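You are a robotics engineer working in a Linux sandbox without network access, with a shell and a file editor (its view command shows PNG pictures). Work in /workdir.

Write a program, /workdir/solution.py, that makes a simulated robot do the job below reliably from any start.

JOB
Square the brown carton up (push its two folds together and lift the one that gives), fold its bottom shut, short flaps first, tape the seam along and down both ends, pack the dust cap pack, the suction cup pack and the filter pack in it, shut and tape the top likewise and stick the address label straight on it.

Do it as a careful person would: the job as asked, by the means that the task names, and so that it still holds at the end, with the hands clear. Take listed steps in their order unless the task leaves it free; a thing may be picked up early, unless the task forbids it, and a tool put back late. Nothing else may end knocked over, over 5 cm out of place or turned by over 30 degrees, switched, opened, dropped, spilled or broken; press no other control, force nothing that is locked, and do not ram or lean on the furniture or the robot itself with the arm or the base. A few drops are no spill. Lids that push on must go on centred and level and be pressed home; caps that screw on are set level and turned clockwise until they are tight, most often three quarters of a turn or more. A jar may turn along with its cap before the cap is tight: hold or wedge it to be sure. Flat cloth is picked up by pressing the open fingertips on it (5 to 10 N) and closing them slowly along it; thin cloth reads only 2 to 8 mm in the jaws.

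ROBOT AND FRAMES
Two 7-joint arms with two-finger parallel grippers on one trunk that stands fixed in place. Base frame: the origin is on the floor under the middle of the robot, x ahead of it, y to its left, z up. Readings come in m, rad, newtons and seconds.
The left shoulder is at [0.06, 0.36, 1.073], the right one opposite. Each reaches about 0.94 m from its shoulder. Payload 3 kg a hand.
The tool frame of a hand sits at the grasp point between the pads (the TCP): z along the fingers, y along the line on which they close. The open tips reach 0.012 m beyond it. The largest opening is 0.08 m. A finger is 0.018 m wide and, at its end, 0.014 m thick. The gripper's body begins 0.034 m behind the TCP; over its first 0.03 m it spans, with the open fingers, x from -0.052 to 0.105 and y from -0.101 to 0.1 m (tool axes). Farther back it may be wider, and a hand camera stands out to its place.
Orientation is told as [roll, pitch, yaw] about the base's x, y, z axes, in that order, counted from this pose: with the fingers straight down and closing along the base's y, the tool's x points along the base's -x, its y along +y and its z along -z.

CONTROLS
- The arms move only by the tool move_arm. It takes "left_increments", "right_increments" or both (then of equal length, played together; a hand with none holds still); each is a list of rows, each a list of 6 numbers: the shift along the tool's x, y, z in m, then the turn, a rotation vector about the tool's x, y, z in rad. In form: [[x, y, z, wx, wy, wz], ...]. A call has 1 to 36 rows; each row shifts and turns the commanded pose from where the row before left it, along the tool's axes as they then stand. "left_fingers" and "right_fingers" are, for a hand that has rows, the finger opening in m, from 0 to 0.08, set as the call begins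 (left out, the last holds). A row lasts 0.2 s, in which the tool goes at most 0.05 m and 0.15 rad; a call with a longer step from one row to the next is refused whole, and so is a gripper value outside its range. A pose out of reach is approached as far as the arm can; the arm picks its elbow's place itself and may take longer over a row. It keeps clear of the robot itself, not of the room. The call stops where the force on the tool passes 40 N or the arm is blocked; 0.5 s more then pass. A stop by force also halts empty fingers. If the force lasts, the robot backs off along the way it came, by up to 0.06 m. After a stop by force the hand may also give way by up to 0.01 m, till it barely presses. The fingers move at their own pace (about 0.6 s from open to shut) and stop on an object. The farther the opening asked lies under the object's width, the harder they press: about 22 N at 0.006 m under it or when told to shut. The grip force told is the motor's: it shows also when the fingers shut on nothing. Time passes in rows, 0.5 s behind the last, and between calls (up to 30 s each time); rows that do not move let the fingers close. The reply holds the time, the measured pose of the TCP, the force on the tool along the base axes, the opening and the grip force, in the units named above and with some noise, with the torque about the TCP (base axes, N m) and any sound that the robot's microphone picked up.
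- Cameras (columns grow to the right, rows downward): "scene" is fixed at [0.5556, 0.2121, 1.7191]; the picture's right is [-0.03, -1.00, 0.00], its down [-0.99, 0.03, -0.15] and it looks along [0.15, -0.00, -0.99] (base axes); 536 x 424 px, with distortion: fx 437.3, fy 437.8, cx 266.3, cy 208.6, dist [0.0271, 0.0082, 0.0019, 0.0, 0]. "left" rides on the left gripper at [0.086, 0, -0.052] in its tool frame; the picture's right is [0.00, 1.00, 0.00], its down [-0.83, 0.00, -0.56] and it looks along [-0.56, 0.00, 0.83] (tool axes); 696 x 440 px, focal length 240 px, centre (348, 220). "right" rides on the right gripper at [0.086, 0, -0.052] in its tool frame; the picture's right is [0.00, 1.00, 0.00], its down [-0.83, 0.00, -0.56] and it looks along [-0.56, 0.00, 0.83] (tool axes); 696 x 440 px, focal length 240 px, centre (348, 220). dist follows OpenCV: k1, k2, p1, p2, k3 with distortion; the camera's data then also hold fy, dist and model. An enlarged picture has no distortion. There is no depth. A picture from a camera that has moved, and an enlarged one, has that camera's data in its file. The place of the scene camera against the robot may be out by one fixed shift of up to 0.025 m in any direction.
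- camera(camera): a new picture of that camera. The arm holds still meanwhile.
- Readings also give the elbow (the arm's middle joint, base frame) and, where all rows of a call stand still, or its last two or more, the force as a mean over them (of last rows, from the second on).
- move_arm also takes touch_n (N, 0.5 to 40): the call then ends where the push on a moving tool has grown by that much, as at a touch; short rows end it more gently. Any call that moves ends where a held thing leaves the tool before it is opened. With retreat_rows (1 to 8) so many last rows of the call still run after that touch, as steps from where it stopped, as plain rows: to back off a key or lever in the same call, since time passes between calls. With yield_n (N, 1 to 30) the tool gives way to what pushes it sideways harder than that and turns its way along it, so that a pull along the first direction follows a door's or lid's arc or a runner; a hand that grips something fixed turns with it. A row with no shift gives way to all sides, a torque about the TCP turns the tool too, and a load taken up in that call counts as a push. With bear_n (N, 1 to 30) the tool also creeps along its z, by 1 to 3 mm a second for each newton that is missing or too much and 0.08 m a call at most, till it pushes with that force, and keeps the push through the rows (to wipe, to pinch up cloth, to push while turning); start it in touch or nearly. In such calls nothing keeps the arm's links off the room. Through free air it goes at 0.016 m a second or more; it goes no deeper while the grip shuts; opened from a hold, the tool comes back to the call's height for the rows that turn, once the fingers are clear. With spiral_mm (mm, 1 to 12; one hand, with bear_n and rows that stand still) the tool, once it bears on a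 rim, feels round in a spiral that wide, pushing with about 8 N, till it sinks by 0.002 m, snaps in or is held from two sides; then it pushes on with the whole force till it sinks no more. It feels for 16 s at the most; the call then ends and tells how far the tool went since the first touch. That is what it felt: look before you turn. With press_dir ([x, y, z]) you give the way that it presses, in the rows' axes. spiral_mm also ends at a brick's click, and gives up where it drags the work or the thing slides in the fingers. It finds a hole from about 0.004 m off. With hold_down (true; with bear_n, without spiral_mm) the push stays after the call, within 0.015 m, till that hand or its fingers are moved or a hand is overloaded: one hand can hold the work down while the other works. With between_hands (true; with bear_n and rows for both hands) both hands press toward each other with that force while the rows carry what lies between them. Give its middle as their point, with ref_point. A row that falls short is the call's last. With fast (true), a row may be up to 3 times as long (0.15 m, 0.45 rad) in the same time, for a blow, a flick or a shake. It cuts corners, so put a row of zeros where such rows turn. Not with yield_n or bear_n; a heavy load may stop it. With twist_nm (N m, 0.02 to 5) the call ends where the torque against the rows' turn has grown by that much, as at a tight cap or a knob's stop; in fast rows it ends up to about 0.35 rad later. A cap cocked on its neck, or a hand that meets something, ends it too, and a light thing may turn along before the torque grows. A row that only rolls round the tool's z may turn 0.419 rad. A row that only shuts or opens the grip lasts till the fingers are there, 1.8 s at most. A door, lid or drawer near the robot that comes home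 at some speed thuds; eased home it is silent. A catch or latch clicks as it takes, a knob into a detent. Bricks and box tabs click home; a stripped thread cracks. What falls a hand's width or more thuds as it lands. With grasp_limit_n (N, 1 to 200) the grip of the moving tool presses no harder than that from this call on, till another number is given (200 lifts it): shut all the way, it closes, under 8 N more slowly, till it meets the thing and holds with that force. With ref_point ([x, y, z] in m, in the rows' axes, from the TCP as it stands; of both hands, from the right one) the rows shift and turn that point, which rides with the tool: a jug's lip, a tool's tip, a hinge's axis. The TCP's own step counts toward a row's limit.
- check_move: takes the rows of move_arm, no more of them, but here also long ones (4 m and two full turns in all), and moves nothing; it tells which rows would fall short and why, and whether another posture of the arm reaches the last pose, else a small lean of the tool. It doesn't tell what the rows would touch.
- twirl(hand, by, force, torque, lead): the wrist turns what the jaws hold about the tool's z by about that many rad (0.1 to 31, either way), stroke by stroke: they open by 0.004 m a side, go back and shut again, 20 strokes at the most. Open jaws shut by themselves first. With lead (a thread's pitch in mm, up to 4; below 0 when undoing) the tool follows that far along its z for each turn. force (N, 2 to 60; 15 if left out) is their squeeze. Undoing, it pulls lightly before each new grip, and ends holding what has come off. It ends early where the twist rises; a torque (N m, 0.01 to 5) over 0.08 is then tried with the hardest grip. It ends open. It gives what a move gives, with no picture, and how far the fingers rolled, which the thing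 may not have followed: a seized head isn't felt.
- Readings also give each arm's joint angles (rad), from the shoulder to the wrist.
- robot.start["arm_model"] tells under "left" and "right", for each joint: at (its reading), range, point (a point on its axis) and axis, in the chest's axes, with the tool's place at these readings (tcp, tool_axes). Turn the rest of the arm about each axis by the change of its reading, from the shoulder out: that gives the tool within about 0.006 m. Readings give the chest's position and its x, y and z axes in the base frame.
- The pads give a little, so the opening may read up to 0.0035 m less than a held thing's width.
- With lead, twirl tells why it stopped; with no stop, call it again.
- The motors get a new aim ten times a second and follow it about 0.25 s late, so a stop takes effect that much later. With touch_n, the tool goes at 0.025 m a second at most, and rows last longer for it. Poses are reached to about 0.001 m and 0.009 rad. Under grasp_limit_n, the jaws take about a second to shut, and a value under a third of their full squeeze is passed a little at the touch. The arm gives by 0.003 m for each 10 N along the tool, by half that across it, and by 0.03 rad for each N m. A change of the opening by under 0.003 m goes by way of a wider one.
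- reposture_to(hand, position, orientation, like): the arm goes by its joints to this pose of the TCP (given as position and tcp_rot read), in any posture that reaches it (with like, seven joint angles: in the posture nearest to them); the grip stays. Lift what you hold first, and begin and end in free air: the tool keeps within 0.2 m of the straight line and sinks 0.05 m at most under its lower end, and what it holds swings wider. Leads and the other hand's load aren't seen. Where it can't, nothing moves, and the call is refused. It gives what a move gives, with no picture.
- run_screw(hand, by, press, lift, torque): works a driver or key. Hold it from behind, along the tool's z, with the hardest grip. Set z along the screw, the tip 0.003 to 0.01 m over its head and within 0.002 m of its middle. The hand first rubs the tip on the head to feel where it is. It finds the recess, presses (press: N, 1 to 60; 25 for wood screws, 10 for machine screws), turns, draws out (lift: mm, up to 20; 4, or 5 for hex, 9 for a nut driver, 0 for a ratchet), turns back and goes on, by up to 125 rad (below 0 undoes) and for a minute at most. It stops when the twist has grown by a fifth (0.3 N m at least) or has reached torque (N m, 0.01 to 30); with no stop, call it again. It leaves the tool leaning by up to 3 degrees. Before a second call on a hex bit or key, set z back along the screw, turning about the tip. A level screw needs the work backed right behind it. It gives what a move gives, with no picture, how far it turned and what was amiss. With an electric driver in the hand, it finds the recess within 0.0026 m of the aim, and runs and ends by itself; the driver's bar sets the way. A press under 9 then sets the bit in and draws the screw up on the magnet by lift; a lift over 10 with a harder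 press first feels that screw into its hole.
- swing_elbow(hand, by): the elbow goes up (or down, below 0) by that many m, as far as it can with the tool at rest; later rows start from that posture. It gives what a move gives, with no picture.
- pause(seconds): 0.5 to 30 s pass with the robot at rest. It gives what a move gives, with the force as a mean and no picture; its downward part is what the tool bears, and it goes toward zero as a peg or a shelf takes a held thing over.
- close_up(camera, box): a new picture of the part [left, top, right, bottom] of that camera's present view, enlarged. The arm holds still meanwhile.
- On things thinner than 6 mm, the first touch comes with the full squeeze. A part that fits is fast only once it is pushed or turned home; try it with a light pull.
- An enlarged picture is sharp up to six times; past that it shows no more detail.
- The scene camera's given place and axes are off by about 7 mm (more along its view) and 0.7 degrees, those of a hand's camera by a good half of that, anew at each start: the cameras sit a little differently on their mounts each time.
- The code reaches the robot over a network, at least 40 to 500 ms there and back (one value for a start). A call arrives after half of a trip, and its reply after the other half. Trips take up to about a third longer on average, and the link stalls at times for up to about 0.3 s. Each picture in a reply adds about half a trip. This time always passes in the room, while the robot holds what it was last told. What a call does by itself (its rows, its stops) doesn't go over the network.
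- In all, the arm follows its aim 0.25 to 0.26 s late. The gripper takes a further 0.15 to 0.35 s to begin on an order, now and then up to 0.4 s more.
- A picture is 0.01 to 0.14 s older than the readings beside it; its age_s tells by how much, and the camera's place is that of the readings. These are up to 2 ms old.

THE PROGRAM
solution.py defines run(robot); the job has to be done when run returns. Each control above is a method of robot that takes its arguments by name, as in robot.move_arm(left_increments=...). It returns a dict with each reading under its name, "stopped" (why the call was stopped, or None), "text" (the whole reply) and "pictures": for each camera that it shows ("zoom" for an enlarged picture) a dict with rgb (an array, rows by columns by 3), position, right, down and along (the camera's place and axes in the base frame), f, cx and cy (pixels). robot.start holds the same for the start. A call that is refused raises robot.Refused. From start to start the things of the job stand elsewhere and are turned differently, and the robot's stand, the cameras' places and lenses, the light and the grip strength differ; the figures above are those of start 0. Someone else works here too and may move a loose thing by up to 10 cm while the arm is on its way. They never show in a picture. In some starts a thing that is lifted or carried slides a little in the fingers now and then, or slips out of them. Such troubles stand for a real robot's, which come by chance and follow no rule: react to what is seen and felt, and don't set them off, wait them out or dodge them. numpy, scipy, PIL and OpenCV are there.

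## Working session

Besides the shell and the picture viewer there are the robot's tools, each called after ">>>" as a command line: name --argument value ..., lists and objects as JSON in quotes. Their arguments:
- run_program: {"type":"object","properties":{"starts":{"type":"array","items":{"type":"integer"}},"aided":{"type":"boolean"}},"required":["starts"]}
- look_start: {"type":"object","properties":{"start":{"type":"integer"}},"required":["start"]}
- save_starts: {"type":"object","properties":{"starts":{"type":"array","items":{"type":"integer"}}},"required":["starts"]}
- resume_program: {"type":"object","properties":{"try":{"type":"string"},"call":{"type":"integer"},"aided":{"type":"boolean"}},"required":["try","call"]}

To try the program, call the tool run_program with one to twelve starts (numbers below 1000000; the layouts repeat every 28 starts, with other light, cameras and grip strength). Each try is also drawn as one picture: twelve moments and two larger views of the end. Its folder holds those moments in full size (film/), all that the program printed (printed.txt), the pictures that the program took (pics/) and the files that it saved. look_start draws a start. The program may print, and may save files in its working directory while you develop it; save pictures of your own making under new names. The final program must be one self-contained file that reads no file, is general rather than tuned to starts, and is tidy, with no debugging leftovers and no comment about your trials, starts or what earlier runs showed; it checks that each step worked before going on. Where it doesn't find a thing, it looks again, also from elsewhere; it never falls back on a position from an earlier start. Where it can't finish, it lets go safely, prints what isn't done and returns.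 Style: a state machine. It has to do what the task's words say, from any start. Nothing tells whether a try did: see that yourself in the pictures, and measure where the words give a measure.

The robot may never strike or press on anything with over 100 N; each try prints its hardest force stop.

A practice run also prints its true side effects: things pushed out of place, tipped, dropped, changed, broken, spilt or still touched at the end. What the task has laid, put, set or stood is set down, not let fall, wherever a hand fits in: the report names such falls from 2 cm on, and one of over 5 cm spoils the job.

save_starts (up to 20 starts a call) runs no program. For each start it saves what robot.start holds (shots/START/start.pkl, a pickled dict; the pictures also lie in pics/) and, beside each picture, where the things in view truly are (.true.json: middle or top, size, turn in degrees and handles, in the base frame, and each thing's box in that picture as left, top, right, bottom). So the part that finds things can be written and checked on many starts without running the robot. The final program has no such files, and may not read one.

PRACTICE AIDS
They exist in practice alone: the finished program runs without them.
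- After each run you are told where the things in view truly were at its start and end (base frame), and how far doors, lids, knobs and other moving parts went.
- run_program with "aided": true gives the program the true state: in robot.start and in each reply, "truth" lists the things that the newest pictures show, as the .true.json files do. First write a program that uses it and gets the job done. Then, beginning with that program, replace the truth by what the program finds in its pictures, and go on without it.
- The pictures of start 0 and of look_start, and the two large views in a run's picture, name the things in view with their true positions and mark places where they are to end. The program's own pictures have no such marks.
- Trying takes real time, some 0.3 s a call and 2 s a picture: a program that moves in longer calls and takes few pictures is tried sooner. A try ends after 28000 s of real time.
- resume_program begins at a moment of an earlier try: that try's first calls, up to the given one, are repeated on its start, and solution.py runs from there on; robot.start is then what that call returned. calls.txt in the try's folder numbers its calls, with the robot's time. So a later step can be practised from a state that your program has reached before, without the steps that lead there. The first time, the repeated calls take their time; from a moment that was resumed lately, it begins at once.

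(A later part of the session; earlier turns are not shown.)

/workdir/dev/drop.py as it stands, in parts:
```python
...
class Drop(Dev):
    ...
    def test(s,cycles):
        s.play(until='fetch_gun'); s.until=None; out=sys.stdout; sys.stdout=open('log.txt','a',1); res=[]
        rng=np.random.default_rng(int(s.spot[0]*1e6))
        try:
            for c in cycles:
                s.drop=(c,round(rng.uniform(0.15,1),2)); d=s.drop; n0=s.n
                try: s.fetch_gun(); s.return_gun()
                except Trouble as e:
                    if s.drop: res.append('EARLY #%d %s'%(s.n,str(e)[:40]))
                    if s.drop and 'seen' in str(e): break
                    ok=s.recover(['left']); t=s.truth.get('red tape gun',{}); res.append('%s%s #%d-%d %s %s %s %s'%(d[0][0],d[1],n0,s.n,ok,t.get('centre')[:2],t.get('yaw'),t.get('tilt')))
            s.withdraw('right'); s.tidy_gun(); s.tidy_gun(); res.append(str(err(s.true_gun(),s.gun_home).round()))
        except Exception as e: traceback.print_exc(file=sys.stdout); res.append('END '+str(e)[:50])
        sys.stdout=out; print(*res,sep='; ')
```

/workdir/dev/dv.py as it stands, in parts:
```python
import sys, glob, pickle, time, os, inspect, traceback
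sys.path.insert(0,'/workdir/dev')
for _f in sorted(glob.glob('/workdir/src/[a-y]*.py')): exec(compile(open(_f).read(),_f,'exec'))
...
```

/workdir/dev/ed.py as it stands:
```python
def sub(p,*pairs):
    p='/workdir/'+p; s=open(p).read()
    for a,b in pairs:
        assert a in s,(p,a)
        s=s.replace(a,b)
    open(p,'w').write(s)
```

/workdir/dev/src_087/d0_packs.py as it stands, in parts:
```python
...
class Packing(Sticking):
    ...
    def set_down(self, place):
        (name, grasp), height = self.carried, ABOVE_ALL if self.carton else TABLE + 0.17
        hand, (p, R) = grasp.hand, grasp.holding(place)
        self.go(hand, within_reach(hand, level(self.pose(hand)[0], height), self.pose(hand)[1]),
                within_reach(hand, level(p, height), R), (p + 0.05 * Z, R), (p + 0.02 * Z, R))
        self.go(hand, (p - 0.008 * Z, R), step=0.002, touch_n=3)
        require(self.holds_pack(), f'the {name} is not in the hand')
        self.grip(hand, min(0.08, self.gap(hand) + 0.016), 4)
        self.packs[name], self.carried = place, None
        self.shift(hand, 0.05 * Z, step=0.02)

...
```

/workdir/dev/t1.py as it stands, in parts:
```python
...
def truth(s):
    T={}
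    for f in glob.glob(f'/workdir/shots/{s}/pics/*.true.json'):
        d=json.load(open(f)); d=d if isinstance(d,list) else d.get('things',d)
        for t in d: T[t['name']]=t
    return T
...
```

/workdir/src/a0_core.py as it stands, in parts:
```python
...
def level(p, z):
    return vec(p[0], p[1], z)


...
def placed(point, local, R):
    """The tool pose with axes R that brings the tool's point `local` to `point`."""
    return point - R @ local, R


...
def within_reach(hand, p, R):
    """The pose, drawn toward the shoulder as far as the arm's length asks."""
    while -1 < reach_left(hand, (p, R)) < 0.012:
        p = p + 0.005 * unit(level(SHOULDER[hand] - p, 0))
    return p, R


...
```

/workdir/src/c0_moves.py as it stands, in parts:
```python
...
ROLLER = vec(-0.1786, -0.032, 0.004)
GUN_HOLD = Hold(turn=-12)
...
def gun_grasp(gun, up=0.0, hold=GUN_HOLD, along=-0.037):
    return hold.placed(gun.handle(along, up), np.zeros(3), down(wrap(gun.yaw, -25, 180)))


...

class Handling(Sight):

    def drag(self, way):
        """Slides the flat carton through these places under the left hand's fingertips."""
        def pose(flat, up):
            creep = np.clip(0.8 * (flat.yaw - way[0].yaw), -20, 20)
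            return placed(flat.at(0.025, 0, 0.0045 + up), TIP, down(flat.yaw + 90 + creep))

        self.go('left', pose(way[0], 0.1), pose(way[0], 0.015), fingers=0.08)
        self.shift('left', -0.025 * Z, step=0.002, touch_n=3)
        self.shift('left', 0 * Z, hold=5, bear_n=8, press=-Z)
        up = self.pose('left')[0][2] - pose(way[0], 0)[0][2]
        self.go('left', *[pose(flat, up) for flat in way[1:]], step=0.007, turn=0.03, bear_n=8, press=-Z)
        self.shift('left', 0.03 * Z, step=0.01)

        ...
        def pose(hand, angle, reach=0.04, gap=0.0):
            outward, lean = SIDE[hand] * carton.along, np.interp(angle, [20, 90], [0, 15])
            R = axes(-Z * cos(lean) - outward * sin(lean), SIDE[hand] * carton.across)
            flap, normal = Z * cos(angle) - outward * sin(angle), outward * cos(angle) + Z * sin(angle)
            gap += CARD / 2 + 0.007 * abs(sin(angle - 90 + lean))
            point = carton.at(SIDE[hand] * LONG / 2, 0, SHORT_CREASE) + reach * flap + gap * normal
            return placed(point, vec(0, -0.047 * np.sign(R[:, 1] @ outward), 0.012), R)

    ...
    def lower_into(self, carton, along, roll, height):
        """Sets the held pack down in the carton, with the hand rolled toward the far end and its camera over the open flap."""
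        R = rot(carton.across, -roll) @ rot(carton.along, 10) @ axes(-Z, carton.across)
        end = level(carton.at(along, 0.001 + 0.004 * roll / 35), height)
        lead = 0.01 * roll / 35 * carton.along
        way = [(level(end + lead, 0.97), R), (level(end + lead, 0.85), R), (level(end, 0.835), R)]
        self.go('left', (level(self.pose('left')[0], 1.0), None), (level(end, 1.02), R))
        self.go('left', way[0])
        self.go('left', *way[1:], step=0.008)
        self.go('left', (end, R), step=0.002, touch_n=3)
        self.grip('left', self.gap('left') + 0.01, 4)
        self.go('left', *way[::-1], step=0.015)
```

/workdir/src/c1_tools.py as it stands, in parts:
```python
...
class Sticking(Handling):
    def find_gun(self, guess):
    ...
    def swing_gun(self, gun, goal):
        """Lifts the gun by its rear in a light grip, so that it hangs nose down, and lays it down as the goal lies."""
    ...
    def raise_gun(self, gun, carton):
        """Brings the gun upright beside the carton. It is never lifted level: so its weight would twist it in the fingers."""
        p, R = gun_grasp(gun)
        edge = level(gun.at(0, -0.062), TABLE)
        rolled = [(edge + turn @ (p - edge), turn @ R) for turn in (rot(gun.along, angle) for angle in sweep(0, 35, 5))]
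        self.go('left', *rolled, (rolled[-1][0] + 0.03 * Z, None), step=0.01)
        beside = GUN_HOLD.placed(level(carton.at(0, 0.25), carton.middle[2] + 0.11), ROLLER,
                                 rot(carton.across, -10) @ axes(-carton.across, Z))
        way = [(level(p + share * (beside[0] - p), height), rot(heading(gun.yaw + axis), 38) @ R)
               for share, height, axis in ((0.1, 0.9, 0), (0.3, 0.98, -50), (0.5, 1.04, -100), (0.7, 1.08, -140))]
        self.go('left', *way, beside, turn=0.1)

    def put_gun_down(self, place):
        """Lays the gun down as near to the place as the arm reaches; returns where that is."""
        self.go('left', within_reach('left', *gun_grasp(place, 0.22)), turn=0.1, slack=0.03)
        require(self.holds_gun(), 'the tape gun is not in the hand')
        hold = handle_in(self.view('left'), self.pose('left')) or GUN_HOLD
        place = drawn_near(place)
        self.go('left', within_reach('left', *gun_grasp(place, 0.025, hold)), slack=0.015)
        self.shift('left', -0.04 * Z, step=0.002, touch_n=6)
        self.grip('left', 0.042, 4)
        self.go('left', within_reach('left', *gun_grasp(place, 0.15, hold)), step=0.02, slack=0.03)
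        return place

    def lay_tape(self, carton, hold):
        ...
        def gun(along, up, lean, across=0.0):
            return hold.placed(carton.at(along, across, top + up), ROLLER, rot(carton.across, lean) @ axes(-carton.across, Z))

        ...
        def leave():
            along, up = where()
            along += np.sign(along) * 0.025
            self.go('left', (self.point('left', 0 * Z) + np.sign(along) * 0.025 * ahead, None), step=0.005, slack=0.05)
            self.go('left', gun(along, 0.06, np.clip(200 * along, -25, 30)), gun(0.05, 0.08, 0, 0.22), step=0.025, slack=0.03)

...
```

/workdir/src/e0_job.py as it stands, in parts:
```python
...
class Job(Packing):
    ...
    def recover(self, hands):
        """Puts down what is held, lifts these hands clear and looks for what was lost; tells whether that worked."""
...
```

```bash
cd /workdir; python3 - <<'E'
import sys; sys.path.insert(0,'/workdir/dev')
from ed import sub
sub('src/c1_tools.py',
("beside = GUN_HOLD.placed(level(carton.at(0, 0.25), carton.middle[2] + 0.11), ROLLER,","beside = GUN_HOLD.placed(carton.at(0.22, 0.24, 0.11), ROLLER,"),
("gun(0.05, 0.08, 0, 0.22), step","gun(0.22, 0.08, 0, 0.24), step"),
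("self.go('left', within_reach('left', *gun_grasp(place, 0.22)), turn=0.1, slack=0.03)","self.go('left', *[within_reach('left', *gun_grasp(place, up)) for up in (0.22, 0.13)], turn=0.1, slack=0.03)"))
sub('src/c0_moves.py',
("""        self.go('left', (level(self.pose('left')[0], 1.0), None), (level(end, 1.02), R))
""","""        self.go('left', self.over_table('left', *self.pose('left'), 1.0), (level(end, 1.02), R))
"""),
('''class Handling(Sight):

''','''class Handling(Sight):

    def over_table(self, hand, p, R, height):
        """The pose at this height and well in from the table's edge: things are not carried over the floor."""
        return within_reach(hand, vec(max(p[0], self.table.near + 0.14), p[1], height), R)

'''))
sub('src/d0_packs.py',
("""        self.go(hand, within_reach(hand, level(self.pose(hand)[0], height), self.pose(hand)[1]),
                within_reach(hand, level(p, height), R), (p + 0.05 * Z, R), (p + 0.02 * Z, R))
""","""        self.go(hand, self.over_table(hand, *self.pose(hand), height), self.over_table(hand, p, R, height),
                (p + 0.07 * Z, R), (p + 0.02 * Z, R))
"""))
sub('dev/drop.py',
("""                s.drop=(c,""","""                if c=='flip':
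                    s.gun=s.find_gun(s.gun); s.gun_home=s.gun_home or s.gun; n0=s.n
                    s.gun=s.swing_gun(s.gun,Gun(s.spot+vec(.1,.39,0),25,True)); t=s.truth['red tape gun']; res.append('F #%d %s %s %s'%(n0,t['centre'][:2],t['yaw'],t['tilt']))
                    s.gun_fell=True; ok=s.recover(['left']); t=s.truth['red tape gun']; res.append('B #%d %s %s %s %s'%(s.n,ok,t['centre'][:2],t['yaw'],t['tilt'])); continue
                s.drop=(c,"""),
("rng.uniform(0.15,1)","rng.uniform(0.05,.9)"))
E
cd /tmp; python3 /workdir/dev/dry.py 0 5 8 2>&1 | tail -8 | cut -c1-300; cd /workdir
cat > solution.py <<'E'
import sys; sys.path.insert(0,'/workdir/dev')
from drop import *
def run(robot):
    j=Drop(robot); j.test(['flip','raise_gun','put_gun_down','put_gun_down','raise_gun'])
E
sed -i "s/s.play(until='fetch_gun'); s.until=None/s.play(until='return_gun'); s.until=None/; s/            for c in cycles:/            s.return_gun(); s.shift('right',0*Z)\n            for c in cycles:/" dev/drop.py
sed -i "s/s.return_gun(); s.shift('right',0\*Z)/s.return_gun(); s.check_tape(); s.shut_again(); s.fold_right(); s.fold_left()/" dev/drop.py; cat dev/drop.py | sed -n 10,30p
```

```text
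0; calls; 402
{'square_carton': (np.float64(0.023), 71), 'fold_short': (np.float64(0.019), 107), 'fold_left': (np.float64(0.005), 114), 'make_room': (np.float64(0.005), 222), 'stick_label': (np.float64(0.022), 384)}
5; calls; 416; fold_short/l reach -0.002; square_carton/r clear 0.011; turn_upright/r clear 0.011; make_room/r clear 0.012
{'square_carton': (np.float64(0.023), 74), 'fold_short': (np.float64(0.019), 110), 'fold_left': (np.float64(0.005), 117), 'make_room': (np.float64(0.006), 225), 'stick_label': (np.float64(0.022), 398)}
8; calls; 431; fold_short/l reach -0.002; take_label_off/r reach -0.000; square_carton/r clear 0.013
{'square_carton': (np.float64(0.023), 81), 'fold_short': (np.float64(0.019), 117), 'fold_left': (np.float64(0.005), 124), 'make_room': (np.float64(0.006), 232), 'stick_label': (np.float64(0.022), 413)}
            r=super().call(name,left_increments=[[0]*6]*5,left_fingers=0.0); r['stopped']='dropped'; return r
        return super().call(name,**kw)
    def test(s,cycles):
        s.play(until='return_gun'); s.until=None; out=sys.stdout; sys.stdout=open('log.txt','a',1); res=[]
        rng=np.random.default_rng(int(s.spot[0]*1e6))
        try:
            s.return_gun(); s.check_tape(); s.shut_again(); s.fold_right(); s.fold_left()
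            for c in cycles:
                if c=='flip':
                    s.gun=s.find_gun(s.gun); s.gun_home=s.gun_home or s.gun; n0=s.n
                    s.gun=s.swing_gun(s.gun,Gun(s.spot+vec(.1,.39,0),25,True)); t=s.truth['red tape gun']; res.append('F #%d %s %s %s'%(n0,t['centre'][:2],t['yaw'],t['tilt']))
                    s.gun_fell=True; ok=s.recover(['left']); t=s.truth['red tape gun']; res.append('B #%d %s %s %s %s'%(s.n,ok,t['centre'][:2],t['yaw'],t['tilt'])); continue
                s.drop=(c,round(rng.uniform(0.05,.9),2)); d=s.drop; n0=s.n
                try: s.fetch_gun(); s.return_gun()
                except Trouble as e:
                    if s.drop: res.append('EARLY #%d %s'%(s.n,str(e)[:40]))
                    if s.drop and 'seen' in str(e): break
                    ok=s.recover(['left']); t=s.truth.get('red tape gun',{}); res.append('%s%s #%d-%d %s %s %s %s'%(d[0][0],d[1],n0,s.n,ok,t.get('centre')[:2],t.get('yaw'),t.get('tilt')))
            s.withdraw('right'); s.tidy_gun(); s.tidy_gun(); res.append(str(err(s.true_gun(),s.gun_home).round()))
        except Exception as e: traceback.print_exc(file=sys.stdout); res.append('END '+str(e)[:50])
        sys.stdout=out; print(*res,sep='; ')
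```

>>> run_program --starts '[0,2,3,5,13,16,20,48]' --aided true

```text
start 0: the program ran to its end; ended at 654 s after 266 calls; force stops 0; side effects: spares carton back bottom is still touched; spares carton front bottom is still touched; picture: runs/089_start0/film.png
truly, at the start (base frame, m): brown carton middle [0.686, 0.379, 0.742], turned -57.0 degrees; dust cap pack middle [0.656, 0.03, 0.76], turned -29.0 degrees; brown carton inside top [0.65, 0.356, 0.818], turned -57.0 degrees; suction cup pack middle [0.898, 0.153, 0.758], turned -148.0 degrees; filter pack middle [0.612, -0.077, 0.756], turned 0.0 degrees; address label middle [0.841, -0.001, 0.815], turned -83.0 degrees; brown carton left bottom flap middle [0.598, 0.364, 0.748], turned to 0.0 degrees (shut 90.0, open 0.0); brown carton front bottom flap middle [0.613, 0.332, 0.742], turned to 0.0 degrees (shut 90.0, open 0.0); brown carton left wall middle [0.667, 0.409, 0.748], turned to 2.0 degrees (shut 90.0, open 0.0); brown carton right bottom flap middle [0.718, 0.179, 0.744], turned to -0.0 degrees (shut 90.0, open 0.0); brown carton back bottom flap middle [0.695, 0.206, 0.751], turned to 0.0 degrees (shut 90.0, open 0.0); brown carton left top flap middle [0.736, 0.454, 0.748], turned to 0.0 degrees (shut 90.0, open 0.0)
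truly, at the end (base frame, m): brown carton middle [0.592, 0.273, 0.864], turned -148.0 degrees; dust cap pack middle [0.58, -0.176, 0.76], turned 0.0 degrees; brown carton inside top [0.632, 0.208, 0.906], turned -148.0 degrees; suction cup pack middle [0.582, 0.81, 0.758], turned 180.0 degrees; filter pack middle [0.612, -0.077, 0.756], turned 0.0 degrees; address label middle [0.841, -0.001, 0.815], turned -83.0 degrees; brown carton left bottom flap middle [0.692, 0.247, 0.908], turned to 90.0 degrees (shut 90.0, open 0.0); brown carton back bottom flap middle [0.648, 0.173, 0.912], turned to 90.3 degrees (shut 90.0, open 0.0); brown carton front bottom flap middle [0.612, 0.241, 0.912], turned to 90.3 degrees (shut 90.0, open 0.0); brown carton left wall middle [0.725, 0.266, 0.864], turned to 87.7 degrees (shut 90.0, open 0.0); brown carton back wall middle [0.668, 0.14, 0.864], turned to 92.3 degrees (shut 90.0, open 0.0); brown carton right bottom flap middle [0.568, 0.166, 0.908], turned to 90.0 degrees (shut 90.0, open 0.0); brown carton left top flap middle [0.725, 0.266, 0.781], turned to 0.0 degrees (shut 90.0, open 0.0); brown carton right wall middle [0.535, 0.147, 0.864], turned to 87.7 degrees (shut 90.0, open 0.0); brown carton front top flap middle [0.594, 0.27, 0.778], turned to 6.0 degrees (shut 90.0, open 0.0); red tape gun middle [0.741, 0.62, 0.767], turned 39.0 degrees
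truly, parts that move: brown carton left bottom flap turns from 90 (shut) to 0 (open) degrees: 0 at the start, 0 to 114.2 on the way, 90 at the end; brown carton front bottom flap turns from 90 (shut) to 0 (open) degrees: 0 at the start, 0 to 90.3 on the way, 90.3 at the end; brown carton left wall turns from 90 (shut) to 0 (open) degrees: 2 at the start, 2 to 131.2 on the way, 87.7 at the end; brown carton right bottom flap turns from 90 (shut) to 0 (open) degrees: -0 at the start, -0 to 129.6 on the way, 90 at the end; brown carton back bottom flap turns from 90 (shut) to 0 (open) degrees: 0 at the start, 0 to 90.3 on the way, 90.3 at the end; brown carton left top flap turns from 90 (shut) to 0 (open) degrees: 0 at the start, 0 to 0 on the way, 0 at the end; brown carton front top flap turns from 90 (shut) to 0 (open) degrees: 0 at the start, 0 to 7.6 on the way, 6 at the end; brown carton back wall turns from 90 (shut) to 0 (open) degrees: 178 at the start, 48.8 to 178 on the way, 92.3 at the end
; done; 1; calls; 216; 
END stopped in row 28 (left hand): the held thing left

start 2: the program ran to its end; ended at 628 s after 238 calls; force stops 0; side effects: spares carton back bottom is still touched; spares carton front bottom is still touched; picture: runs/089_start2/film.png
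truly, at the start (base frame, m): dust cap pack middle [0.684, -0.187, 0.76], turned 113.0 degrees; brown carton inside top [0.7, 0.363, 0.818], turned -80.0 degrees; suction cup pack middle [0.667, 0.03, 0.758], turned -175.0 degrees; filter pack middle [0.711, -0.08, 0.756], turned -21.0 degrees; address label middle [0.866, -0.019, 0.815], turned -71.0 degrees; brown carton left bottom flap middle [0.654, 0.391, 0.748], turned to 0.0 degrees (shut 90.0, open 0.0); brown carton front bottom flap middle [0.656, 0.355, 0.742], turned to 0.0 degrees (shut 90.0, open 0.0); brown carton left wall middle [0.735, 0.404, 0.748], turned to 2.0 degrees (shut 90.0, open 0.0); brown carton back bottom flap middle [0.681, 0.208, 0.751], turned to 0.0 degrees (shut 90.0, open 0.0); brown carton left top flap middle [0.817, 0.418, 0.748], turned to 0.0 degrees (shut 90.0, open 0.0); brown carton back wall middle [0.767, 0.222, 0.751], turned to 178.0 degrees (shut 90.0, open 0.0); brown carton front top flap middle [0.826, 0.384, 0.742], turned to 0.0 degrees (shut 90.0, open 0.0); brown carton right wall middle [0.772, 0.187, 0.744], turned to 2.0 degrees (shut 90.0, open 0.0); red tape gun middle [0.767, 0.662, 0.769], turned -19.0 degrees; brown carton back top flap middle [0.852, 0.237, 0.751], turned to 0.0 degrees (shut 90.0, open 0.0)
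truly, at the end (base frame, m): brown carton middle [0.59, 0.272, 0.864], turned -148.0 degrees; dust cap pack middle [0.684, -0.187, 0.76], turned 113.0 degrees; suction cup pack middle [0.577, -0.074, 0.758], turned 180.0 degrees; filter pack middle [0.711, -0.08, 0.756], turned -21.0 degrees; address label middle [0.866, -0.019, 0.815], turned -71.0 degrees; brown carton left bottom flap middle [0.691, 0.246, 0.908], turned to 90.0 degrees (shut 90.0, open 0.0); brown carton back bottom flap middle [0.647, 0.171, 0.912], turned to 90.3 degrees (shut 90.0, open 0.0); brown carton front bottom flap middle [0.611, 0.24, 0.912], turned to 90.3 degrees (shut 90.0, open 0.0); brown carton left wall middle [0.724, 0.265, 0.864], turned to 87.7 degrees (shut 90.0, open 0.0); brown carton back wall middle [0.668, 0.139, 0.864], turned to 92.3 degrees (shut 90.0, open 0.0); brown carton right bottom flap middle [0.567, 0.165, 0.908], turned to 90.0 degrees (shut 90.0, open 0.0); brown carton left top flap middle [0.724, 0.265, 0.781], turned to 0.0 degrees (shut 90.0, open 0.0); brown carton right wall middle [0.535, 0.145, 0.864], turned to 87.7 degrees (shut 90.0, open 0.0); brown carton back top flap middle [0.669, 0.137, 0.778], turned to -2.5 degrees (shut 90.0, open 0.0); brown carton front top flap middle [0.592, 0.269, 0.778], turned to 5.1 degrees (shut 90.0, open 0.0); red tape gun middle [0.735, 0.644, 0.767], turned 47.0 degrees
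truly, parts that move: brown carton left bottom flap turns from 90 (shut) to 0 (open) degrees: 0 at the start, 0 to 112.8 on the way, 90 at the end; brown carton front bottom flap turns from 90 (shut) to 0 (open) degrees: 0 at the start, 0 to 90.3 on the way, 90.3 at the end; brown carton left wall turns from 90 (shut) to 0 (open) degrees: 2 at the start, 2 to 131.3 on the way, 87.7 at the end; brown carton back bottom flap turns from 90 (shut) to 0 (open) degrees: 0 at the start, 0 to 90.3 on the way, 90.3 at the end; brown carton left top flap turns from 90 (shut) to 0 (open) degrees: 0 at the start, 0 to 0 on the way, 0 at the end; brown carton back wall turns from 90 (shut) to 0 (open) degrees: 178 at the start, 48.7 to 178 on the way, 92.3 at the end; brown carton front top flap turns from 90 (shut) to 0 (open) degrees: 0 at the start, -0.1 to 7.7 on the way, 5.1 at the end; brown carton right wall turns from 90 (shut) to 0 (open) degrees: 2 at the start, 2 to 131.3 on the way, 87.7 at the end
; done; 1; calls; 189; 
END stopped in row 27 (left hand): the held thing left

start 3: the program ran to its end; ended at 1048 s after 358 calls; force stops 0; side effects: none; picture: runs/089_start3/film.png
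truly, at the start (base frame, m): dust cap pack middle [0.608, 0.06, 0.76], turned -164.0 degrees; brown carton inside top [0.712, 0.36, 0.818], turned -91.0 degrees; suction cup pack middle [0.726, 0.033, 0.758], turned -123.0 degrees; filter pack middle [0.616, -0.065, 0.756], turned -125.0 degrees; address label middle [0.833, -0.049, 0.815], turned -90.0 degrees; label feeder middle [0.859, -0.049, 0.777], turned -90.0 degrees; brown carton front bottom flap middle [0.667, 0.361, 0.742], turned to 0.0 degrees (shut 90.0, open 0.0); brown carton left bottom flap middle [0.672, 0.396, 0.748], turned to 0.0 degrees (shut 90.0, open 0.0); brown carton back bottom flap middle [0.665, 0.211, 0.751], turned to 0.0 degrees (shut 90.0, open 0.0); brown carton right bottom flap middle [0.669, 0.176, 0.744], turned to -0.0 degrees (shut 90.0, open 0.0); brown carton left wall middle [0.754, 0.395, 0.748], turned to 2.0 degrees (shut 90.0, open 0.0); brown carton back wall middle [0.752, 0.21, 0.751], turned to 178.0 degrees (shut 90.0, open 0.0); brown carton right wall middle [0.751, 0.174, 0.744], turned to 2.0 degrees (shut 90.0, open 0.0)
truly, at the end (base frame, m): brown carton middle [0.588, 0.274, 0.864], turned -148.0 degrees; dust cap pack middle [0.581, -0.178, 0.76], turned 180.0 degrees; brown carton inside top [0.629, 0.209, 0.906], turned -148.0 degrees; suction cup pack middle [0.575, 0.81, 0.758], turned -91.0 degrees; filter pack middle [0.579, -0.071, 0.756], turned -180.0 degrees; address label middle [0.833, -0.049, 0.815], turned -90.0 degrees; red tape gun middle [0.714, 0.574, 0.789], turned -3.0 degrees
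truly, parts that move: brown carton front bottom flap turns from 90 (shut) to 0 (open) degrees: 0 at the start, 0 to 90.3 on the way, 90.3 at the end; brown carton left bottom flap turns from 90 (shut) to 0 (open) degrees: 0 at the start, 0 to 113.8 on the way, 90 at the end; brown carton back bottom flap turns from 90 (shut) to 0 (open) degrees: 0 at the start, 0 to 90.3 on the way, 90.3 at the end; brown carton right bottom flap turns from 90 (shut) to 0 (open) degrees: -0 at the start, -0 to 125 on the way, 90 at the end; brown carton left wall turns from 90 (shut) to 0 (open) degrees: 2 at the start, 2 to 132.9 on the way, 87.8 at the end; brown carton back wall turns from 90 (shut) to 0 (open) degrees: 178 at the start, 47.1 to 178 on the way, 92.2 at the end; brown carton right wall turns from 90 (shut) to 0 (open) degrees: 2 at the start, 2 to 132.9 on the way, 87.8 at the end; brown carton left top flap turns from 90 (shut) to 0 (open) degrees: 0 at the start, 0 to 0 on the way, 0 at the end
; done; 1; calls; 197; 
F #237 [0.723, 0.586] 27.0 176; B #282 True [0.714, 0.574] -3.0 90; EARLY #321 the tape gun is not to be seen clearly; END the tape gun is not to be seen clearly

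start 5: the program ran to its end; ended at 1065 s after 414 calls; force stops 0; side effects: none; picture: runs/089_start5/film.png
truly, at the start (base frame, m): dust cap pack middle [0.695, 0.039, 0.76], turned 131.0 degrees; brown carton inside top [0.7, 0.398, 0.818], turned -107.0 degrees; suction cup pack middle [0.91, 0.203, 0.758], turned 164.0 degrees; filter pack middle [0.803, -0.082, 0.756], turned 179.0 degrees; address label middle [0.898, 0.046, 0.815], turned -69.0 degrees; brown carton right wall middle [0.685, 0.208, 0.744], turned to 2.0 degrees (shut 90.0, open 0.0); brown carton right bottom flap middle [0.606, 0.233, 0.744], turned to -0.0 degrees (shut 90.0, open 0.0); brown carton right top flap middle [0.763, 0.184, 0.744], turned to -0.0 degrees (shut 90.0, open 0.0); brown carton back wall middle [0.695, 0.242, 0.751], turned to 178.0 degrees (shut 90.0, open 0.0); brown carton back bottom flap middle [0.613, 0.268, 0.751], turned to 0.0 degrees (shut 90.0, open 0.0); brown carton back top flap middle [0.778, 0.216, 0.751], turned to 0.0 degrees (shut 90.0, open 0.0); brown carton front bottom flap middle [0.658, 0.411, 0.742], turned to 0.0 degrees (shut 90.0, open 0.0); brown carton left bottom flap middle [0.672, 0.443, 0.748], turned to 0.0 degrees (shut 90.0, open 0.0); label feeder middle [0.922, 0.055, 0.777], turned -69.0 degrees
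truly, at the end (base frame, m): brown carton middle [0.64, 0.231, 0.864], turned -148.0 degrees; dust cap pack middle [0.629, -0.113, 0.76], turned -180.0 degrees; brown carton inside top [0.68, 0.166, 0.906], turned -148.0 degrees; suction cup pack middle [0.63, 0.85, 0.758], turned -91.0 degrees; filter pack middle [0.747, -0.127, 0.756], turned 180.0 degrees; address label middle [0.898, 0.046, 0.815], turned -69.0 degrees; red tape gun middle [0.786, 0.468, 0.789], turned 1.0 degrees
truly, parts that move: brown carton right wall turns from 90 (shut) to 0 (open) degrees: 2 at the start, 2 to 90.8 on the way, 87.7 at the end; brown carton right bottom flap turns from 90 (shut) to 0 (open) degrees: -0 at the start, -0 to 124.8 on the way, 90 at the end; brown carton right top flap turns from 90 (shut) to 0 (open) degrees: -0 at the start, -0 to 0.2 on the way, 0.2 at the end; brown carton back wall turns from 90 (shut) to 0 (open) degrees: 178 at the start, 49.2 to 178 on the way, 92.3 at the end; brown carton back bottom flap turns from 90 (shut) to 0 (open) degrees: 0 at the start, 0 to 90.3 on the way, 90.3 at the end; brown carton back top flap turns from 90 (shut) to 0 (open) degrees: 0 at the start, -3.5 to 7.1 on the way, -0.8 at the end; brown carton front bottom flap turns from 90 (shut) to 0 (open) degrees: 0 at the start, 0 to 90.3 on the way, 90.3 at the end; brown carton left bottom flap turns from 90 (shut) to 0 (open) degrees: 0 at the start, 0 to 115 on the way, 90 at the end
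; done; 1; calls; 254; ; #80 clear_packs: stopped in row 5 (right hand): the held thing left
F #294 [0.774, 0.543] 25.0 176; B #338 True [0.786, 0.468] 1.0 90; EARLY #377 the tape gun is not to be seen clearly; END the tape gun is not to be seen clearly

start 13: the program ran to its end; ended at 584 s after 237 calls; force stops 1, the hardest at 45 N; side effects: spares carton front bottom is still touched; picture: runs/089_start13/film.png
truly, at the start (base frame, m): brown carton middle [0.738, 0.356, 0.742], turned -98.0 degrees; dust cap pack middle [0.628, 0.002, 0.76], turned -165.0 degrees; brown carton inside top [0.696, 0.361, 0.818], turned -98.0 degrees; suction cup pack middle [0.733, 0.04, 0.758], turned -101.0 degrees; filter pack middle [0.676, -0.101, 0.756], turned 52.0 degrees; address label middle [0.866, 0.0, 0.815], turned -97.0 degrees; brown carton left bottom flap middle [0.661, 0.402, 0.748], turned to 0.0 degrees (shut 90.0, open 0.0); brown carton front bottom flap middle [0.652, 0.368, 0.742], turned to 0.0 degrees (shut 90.0, open 0.0); brown carton left wall middle [0.743, 0.39, 0.748], turned to 2.0 degrees (shut 90.0, open 0.0); brown carton back bottom flap middle [0.631, 0.219, 0.751], turned to 0.0 degrees (shut 90.0, open 0.0); label feeder middle [0.891, -0.003, 0.777], turned -97.0 degrees; brown carton right bottom flap middle [0.63, 0.184, 0.744], turned to -0.0 degrees (shut 90.0, open 0.0); red tape gun middle [0.728, 0.599, 0.769], turned 0.0 degrees; brown carton back wall middle [0.717, 0.207, 0.751], turned to 178.0 degrees (shut 90.0, open 0.0); brown carton left top flap middle [0.824, 0.379, 0.748], turned to 0.0 degrees (shut 90.0, open 0.0); brown carton right wall middle [0.712, 0.172, 0.744], turned to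 2.0 degrees (shut 90.0, open 0.0)
truly, at the end (base frame, m): brown carton middle [0.572, 0.256, 0.864], turned -146.0 degrees; brown carton inside top [0.615, 0.193, 0.906], turned -146.0 degrees; suction cup pack middle [0.584, 0.808, 0.758], turned -1.0 degrees; address label middle [0.866, 0.0, 0.815], turned -97.0 degrees; brown carton left bottom flap middle [0.674, 0.233, 0.908], turned to 90.0 degrees (shut 90.0, open 0.0); brown carton back bottom flap middle [0.633, 0.158, 0.912], turned to 90.3 degrees (shut 90.0, open 0.0); brown carton front bottom flap middle [0.593, 0.225, 0.912], turned to 90.3 degrees (shut 90.0, open 0.0); brown carton left wall middle [0.707, 0.253, 0.864], turned to 88.6 degrees (shut 90.0, open 0.0); brown carton back wall middle [0.655, 0.127, 0.864], turned to 91.4 degrees (shut 90.0, open 0.0); brown carton right bottom flap middle [0.553, 0.15, 0.908], turned to 90.0 degrees (shut 90.0, open 0.0); brown carton left top flap middle [0.707, 0.253, 0.782], turned to 0.0 degrees (shut 90.0, open 0.0); brown carton front top flap middle [0.573, 0.256, 0.778], turned to 1.5 degrees (shut 90.0, open 0.0); red tape gun middle [0.656, 0.632, 0.827], turned 106.0 degrees; label feeder middle [0.891, -0.003, 0.777], turned -97.0 degrees; carton leaflet middle [1.067, 0.37, 0.873], turned -104.0 degrees
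truly, parts that move: brown carton left bottom flap turns from 90 (shut) to 0 (open) degrees: 0 at the start, 0 to 123.6 on the way, 90 at the end; brown carton front bottom flap turns from 90 (shut) to 0 (open) degrees: 0 at the start, 0 to 90.3 on the way, 90.3 at the end; brown carton left wall turns from 90 (shut) to 0 (open) degrees: 2 at the start, 2 to 134.7 on the way, 88.6 at the end; brown carton back bottom flap turns from 90 (shut) to 0 (open) degrees: 0 at the start, 0 to 90.3 on the way, 90.3 at the end; brown carton right bottom flap turns from 90 (shut) to 0 (open) degrees: -0 at the start, -0 to 113.3 on the way, 90 at the end; brown carton back wall turns from 90 (shut) to 0 (open) degrees: 178 at the start, 45.3 to 178 on the way, 91.4 at the end; brown carton left top flap turns from 90 (shut) to 0 (open) degrees: 0 at the start, 0 to 0 on the way, 0 at the end; brown carton right wall turns from 90 (shut) to 0 (open) degrees: 2 at the start, 2 to 134.7 on the way, 88.6 at the end
; done; 1; calls; 187; 
END stopped in row 22 (left hand): the force on the to

start 16: the program ran to its end; ended at 961 s after 387 calls; force stops 0; side effects: tape gun on the floor; picture: runs/089_start16/film.png
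truly, at the start (base frame, m): dust cap pack middle [0.708, -0.02, 0.76], turned -30.0 degrees; brown carton inside top [0.742, 0.341, 0.818], turned -128.0 degrees; suction cup pack middle [0.85, -0.11, 0.758], turned 35.0 degrees; filter pack middle [0.634, -0.13, 0.756], turned 29.0 degrees; address label middle [0.851, 0.021, 0.815], turned -89.0 degrees; brown carton back bottom flap middle [0.615, 0.249, 0.751], turned to 0.0 degrees (shut 90.0, open 0.0); brown carton back wall middle [0.684, 0.196, 0.751], turned to 178.0 degrees (shut 90.0, open 0.0); brown carton right wall middle [0.662, 0.168, 0.744], turned to 2.0 degrees (shut 90.0, open 0.0); brown carton front bottom flap middle [0.707, 0.368, 0.742], turned to 0.0 degrees (shut 90.0, open 0.0); brown carton left bottom flap middle [0.732, 0.393, 0.748], turned to 0.0 degrees (shut 90.0, open 0.0); brown carton back top flap middle [0.752, 0.144, 0.751], turned to 0.0 degrees (shut 90.0, open 0.0); brown carton right top flap middle [0.728, 0.118, 0.744], turned to -0.0 degrees (shut 90.0, open 0.0); brown carton left wall middle [0.797, 0.343, 0.748], turned to 2.0 degrees (shut 90.0, open 0.0)
truly, at the end (base frame, m): brown carton middle [0.574, 0.254, 0.864], turned -145.0 degrees; dust cap pack middle [0.584, 0.848, 0.76], turned -1.0 degrees; brown carton inside top [0.618, 0.191, 0.906], turned -145.0 degrees; suction cup pack middle [0.85, -0.11, 0.758], turned 35.0 degrees; filter pack middle [0.634, -0.13, 0.756], turned 29.0 degrees; address label middle [0.851, 0.021, 0.815], turned -89.0 degrees
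truly, parts that move: brown carton back bottom flap turns from 90 (shut) to 0 (open) degrees: 0 at the start, 0 to 90.3 on the way, 90.3 at the end; brown carton back wall turns from 90 (shut) to 0 (open) degrees: 178 at the start, 49.5 to 178 on the way, 91.3 at the end; brown carton right wall turns from 90 (shut) to 0 (open) degrees: 2 at the start, 2 to 130.5 on the way, 88.7 at the end; brown carton front bottom flap turns from 90 (shut) to 0 (open) degrees: 0 at the start, 0 to 90.3 on the way, 90.3 at the end; brown carton left bottom flap turns from 90 (shut) to 0 (open) degrees: 0 at the start, 0 to 128.5 on the way, 90 at the end; brown carton back top flap turns from 90 (shut) to 0 (open) degrees: 0 at the start, -2.5 to 10.2 on the way, -0.8 at the end; brown carton right top flap turns from 90 (shut) to 0 (open) degrees: -0 at the start, -0 to 0.3 on the way, 0.2 at the end; brown carton left wall turns from 90 (shut) to 0 (open) degrees: 2 at the start, 2 to 130.5 on the way, 88.7 at the end
; done; 1; calls; 184; 
F #224 [0.725, 0.584] 25.0 176; B #265 True [0.786, 0.493] 9.0 0; r0.22 #265-288 True [0.748, 0.411] 3.0 0; EARLY #301 a pose was out of reach; p0.33 #288-321 True [0.753, 0.661] -26.0 0; p0.38 #321-350 True [0.661, 0.57] 58.0 57; EARLY #376 something is in the way of the fingers; r0.78 #350-380 True [0.661, 0.57] 58.0 57; [ -11. -279.   58.]

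start 20: the program ran to its end; ended at 654 s after 257 calls; force stops 1, the hardest at 50 N; side effects: spares carton front bottom is still touched; picture: runs/089_start20/film.png
truly, at the start (base frame, m): brown carton middle [0.756, 0.379, 0.742], turned -103.0 degrees; dust cap pack middle [0.563, 0.02, 0.76], turned -89.0 degrees; brown carton inside top [0.715, 0.388, 0.818], turned -103.0 degrees; suction cup pack middle [0.667, -0.102, 0.758], turned 172.0 degrees; filter pack middle [0.668, -0.005, 0.756], turned 79.0 degrees; address label middle [0.841, -0.066, 0.815], turned -100.0 degrees; brown carton front bottom flap middle [0.671, 0.398, 0.742], turned to 0.0 degrees (shut 90.0, open 0.0); brown carton left bottom flap middle [0.683, 0.431, 0.748], turned to 0.0 degrees (shut 90.0, open 0.0); brown carton back bottom flap middle [0.638, 0.251, 0.751], turned to 0.0 degrees (shut 90.0, open 0.0); brown carton left wall middle [0.763, 0.413, 0.748], turned to 2.0 degrees (shut 90.0, open 0.0); brown carton back wall middle [0.723, 0.232, 0.751], turned to 178.0 degrees (shut 90.0, open 0.0); red tape gun middle [0.723, 0.615, 0.769], turned -2.0 degrees; brown carton right wall middle [0.715, 0.198, 0.744], turned to 2.0 degrees (shut 90.0, open 0.0)
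truly, at the end (base frame, m): dust cap pack middle [0.583, -0.174, 0.76], turned 0.0 degrees; filter pack middle [0.58, 0.83, 0.756], turned 95.0 degrees; address label middle [0.841, -0.066, 0.815], turned -100.0 degrees; brown carton left bottom flap middle [0.676, 0.238, 0.908], turned to 90.0 degrees (shut 90.0, open 0.0); brown carton back bottom flap middle [0.634, 0.163, 0.912], turned to 90.3 degrees (shut 90.0, open 0.0); brown carton front bottom flap middle [0.596, 0.23, 0.912], turned to 90.3 degrees (shut 90.0, open 0.0); brown carton left wall middle [0.709, 0.258, 0.864], turned to 88.3 degrees (shut 90.0, open 0.0); brown carton back wall middle [0.655, 0.131, 0.864], turned to 91.7 degrees (shut 90.0, open 0.0); brown carton left top flap middle [0.709, 0.258, 0.782], turned to 0.0 degrees (shut 90.0, open 0.0); red tape gun middle [0.686, 0.648, 0.829], turned 114.0 degrees; brown carton front top flap middle [0.575, 0.262, 0.778], turned to 1.4 degrees (shut 90.0, open 0.0); label feeder middle [0.866, -0.071, 0.777], turned -100.0 degrees; carton leaflet middle [1.059, 0.334, 0.873], turned -98.0 degrees
truly, parts that move: brown carton front bottom flap turns from 90 (shut) to 0 (open) degrees: 0 at the start, 0 to 90.3 on the way, 90.3 at the end; brown carton left bottom flap turns from 90 (shut) to 0 (open) degrees: 0 at the start, 0 to 128.7 on the way, 90 at the end; brown carton back bottom flap turns from 90 (shut) to 0 (open) degrees: 0 at the start, 0 to 90.3 on the way, 90.3 at the end; brown carton left wall turns from 90 (shut) to 0 (open) degrees: 2 at the start, 2 to 135 on the way, 88.3 at the end; brown carton back wall turns from 90 (shut) to 0 (open) degrees: 178 at the start, 45 to 178 on the way, 91.7 at the end; brown carton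 right wall turns from 90 (shut) to 0 (open) degrees: 2 at the start, 2 to 135 on the way, 88.3 at the end; brown carton right top flap turns from 90 (shut) to 0 (open) degrees: -0 at the start, -0 to 0.3 on the way, 0.3 at the end; brown carton left top flap turns from 90 (shut) to 0 (open) degrees: 0 at the start, 0 to 0 on the way, 0 at the end
; done; 1; calls; 207; 
END stopped in row 2 (left hand): the held thing left

start 48: the program ran to its end; ended at 516 s after 207 calls; force stops 0; side effects: tape gun on the floor; picture: runs/089_start48/film.png
truly, at the start (base frame, m): dust cap pack middle [0.563, 0.02, 0.76], turned -89.0 degrees; brown carton inside top [0.715, 0.388, 0.818], turned -103.0 degrees; suction cup pack middle [0.667, -0.102, 0.758], turned 172.0 degrees; filter pack middle [0.668, -0.005, 0.756], turned 79.0 degrees; address label middle [0.841, -0.066, 0.815], turned -100.0 degrees; label feeder middle [0.866, -0.071, 0.777], turned -100.0 degrees; brown carton back bottom flap middle [0.638, 0.251, 0.751], turned to 0.0 degrees (shut 90.0, open 0.0); brown carton front bottom flap middle [0.671, 0.398, 0.742], turned to 0.0 degrees (shut 90.0, open 0.0); brown carton left bottom flap middle [0.683, 0.431, 0.748], turned to 0.0 degrees (shut 90.0, open 0.0); brown carton right bottom flap middle [0.635, 0.216, 0.744], turned to -0.0 degrees (shut 90.0, open 0.0); brown carton back wall middle [0.723, 0.232, 0.751], turned to 178.0 degrees (shut 90.0, open 0.0); brown carton left wall middle [0.763, 0.413, 0.748], turned to 2.0 degrees (shut 90.0, open 0.0); brown carton right wall middle [0.715, 0.198, 0.744], turned to 2.0 degrees (shut 90.0, open 0.0); brown carton right top flap middle [0.795, 0.18, 0.744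], turned to -0.0 degrees (shut 90.0, open 0.0)
truly, at the end (base frame, m): brown carton middle [0.591, 0.263, 0.864], turned -148.0 degrees; dust cap pack middle [0.57, -0.179, 0.76], turned 180.0 degrees; brown carton inside top [0.632, 0.198, 0.906], turned -148.0 degrees; suction cup pack middle [0.667, -0.102, 0.758], turned 172.0 degrees; filter pack middle [0.577, 0.807, 0.756], turned 90.0 degrees; address label middle [0.841, -0.066, 0.815], turned -100.0 degrees; brown carton back bottom flap middle [0.648, 0.163, 0.912], turned to 90.3 degrees (shut 90.0, open 0.0); brown carton right bottom flap middle [0.568, 0.157, 0.908], turned to 90.0 degrees (shut 90.0, open 0.0); brown carton back wall middle [0.668, 0.13, 0.864], turned to 92.0 degrees (shut 90.0, open 0.0); brown carton front bottom flap middle [0.611, 0.231, 0.912], turned to 90.3 degrees (shut 90.0, open 0.0); brown carton left bottom flap middle [0.691, 0.237, 0.908], turned to 90.0 degrees (shut 90.0, open 0.0); brown carton right wall middle [0.534, 0.138, 0.864], turned to 88.0 degrees (shut 90.0, open 0.0); brown carton left wall middle [0.725, 0.256, 0.864], turned to 88.0 degrees (shut 90.0, open 0.0); brown carton back top flap middle [0.667, 0.131, 0.778], turned to 1.0 degrees (shut 90.0, open 0.0); brown carton right top flap middle [0.534, 0.138, 0.782], turned to 0.2 degrees (shut 90.0, open 0.0); brown carton front top flap middle [0.592, 0.263, 0.778], turned to 1.3 degrees (shut 90.0, open 0.0)
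truly, parts that move: brown carton back bottom flap turns from 90 (shut) to 0 (open) degrees: 0 at the start, 0 to 90.3 on the way, 90.3 at the end; brown carton front bottom flap turns from 90 (shut) to 0 (open) degrees: 0 at the start, 0 to 90.3 on the way, 90.3 at the end; brown carton left bottom flap turns from 90 (shut) to 0 (open) degrees: 0 at the start, 0 to 118 on the way, 90 at the end; brown carton right bottom flap turns from 90 (shut) to 0 (open) degrees: -0 at the start, -0 to 125.6 on the way, 90 at the end; brown carton back wall turns from 90 (shut) to 0 (open) degrees: 178 at the start, 45.8 to 178 on the way, 92 at the end; brown carton left wall turns from 90 (shut) to 0 (open) degrees: 2 at the start, 2 to 134.2 on the way, 88 at the end; brown carton right wall turns from 90 (shut) to 0 (open) degrees: 2 at the start, 2 to 134.2 on the way, 88 at the end; brown carton right top flap turns from 90 (shut) to 0 (open) degrees: -0 at the start, -0 to 0.2 on the way, 0.2 at the end
; done; 1; calls; 206; 
END stopped in row 17 (left hand): the held thing left
```

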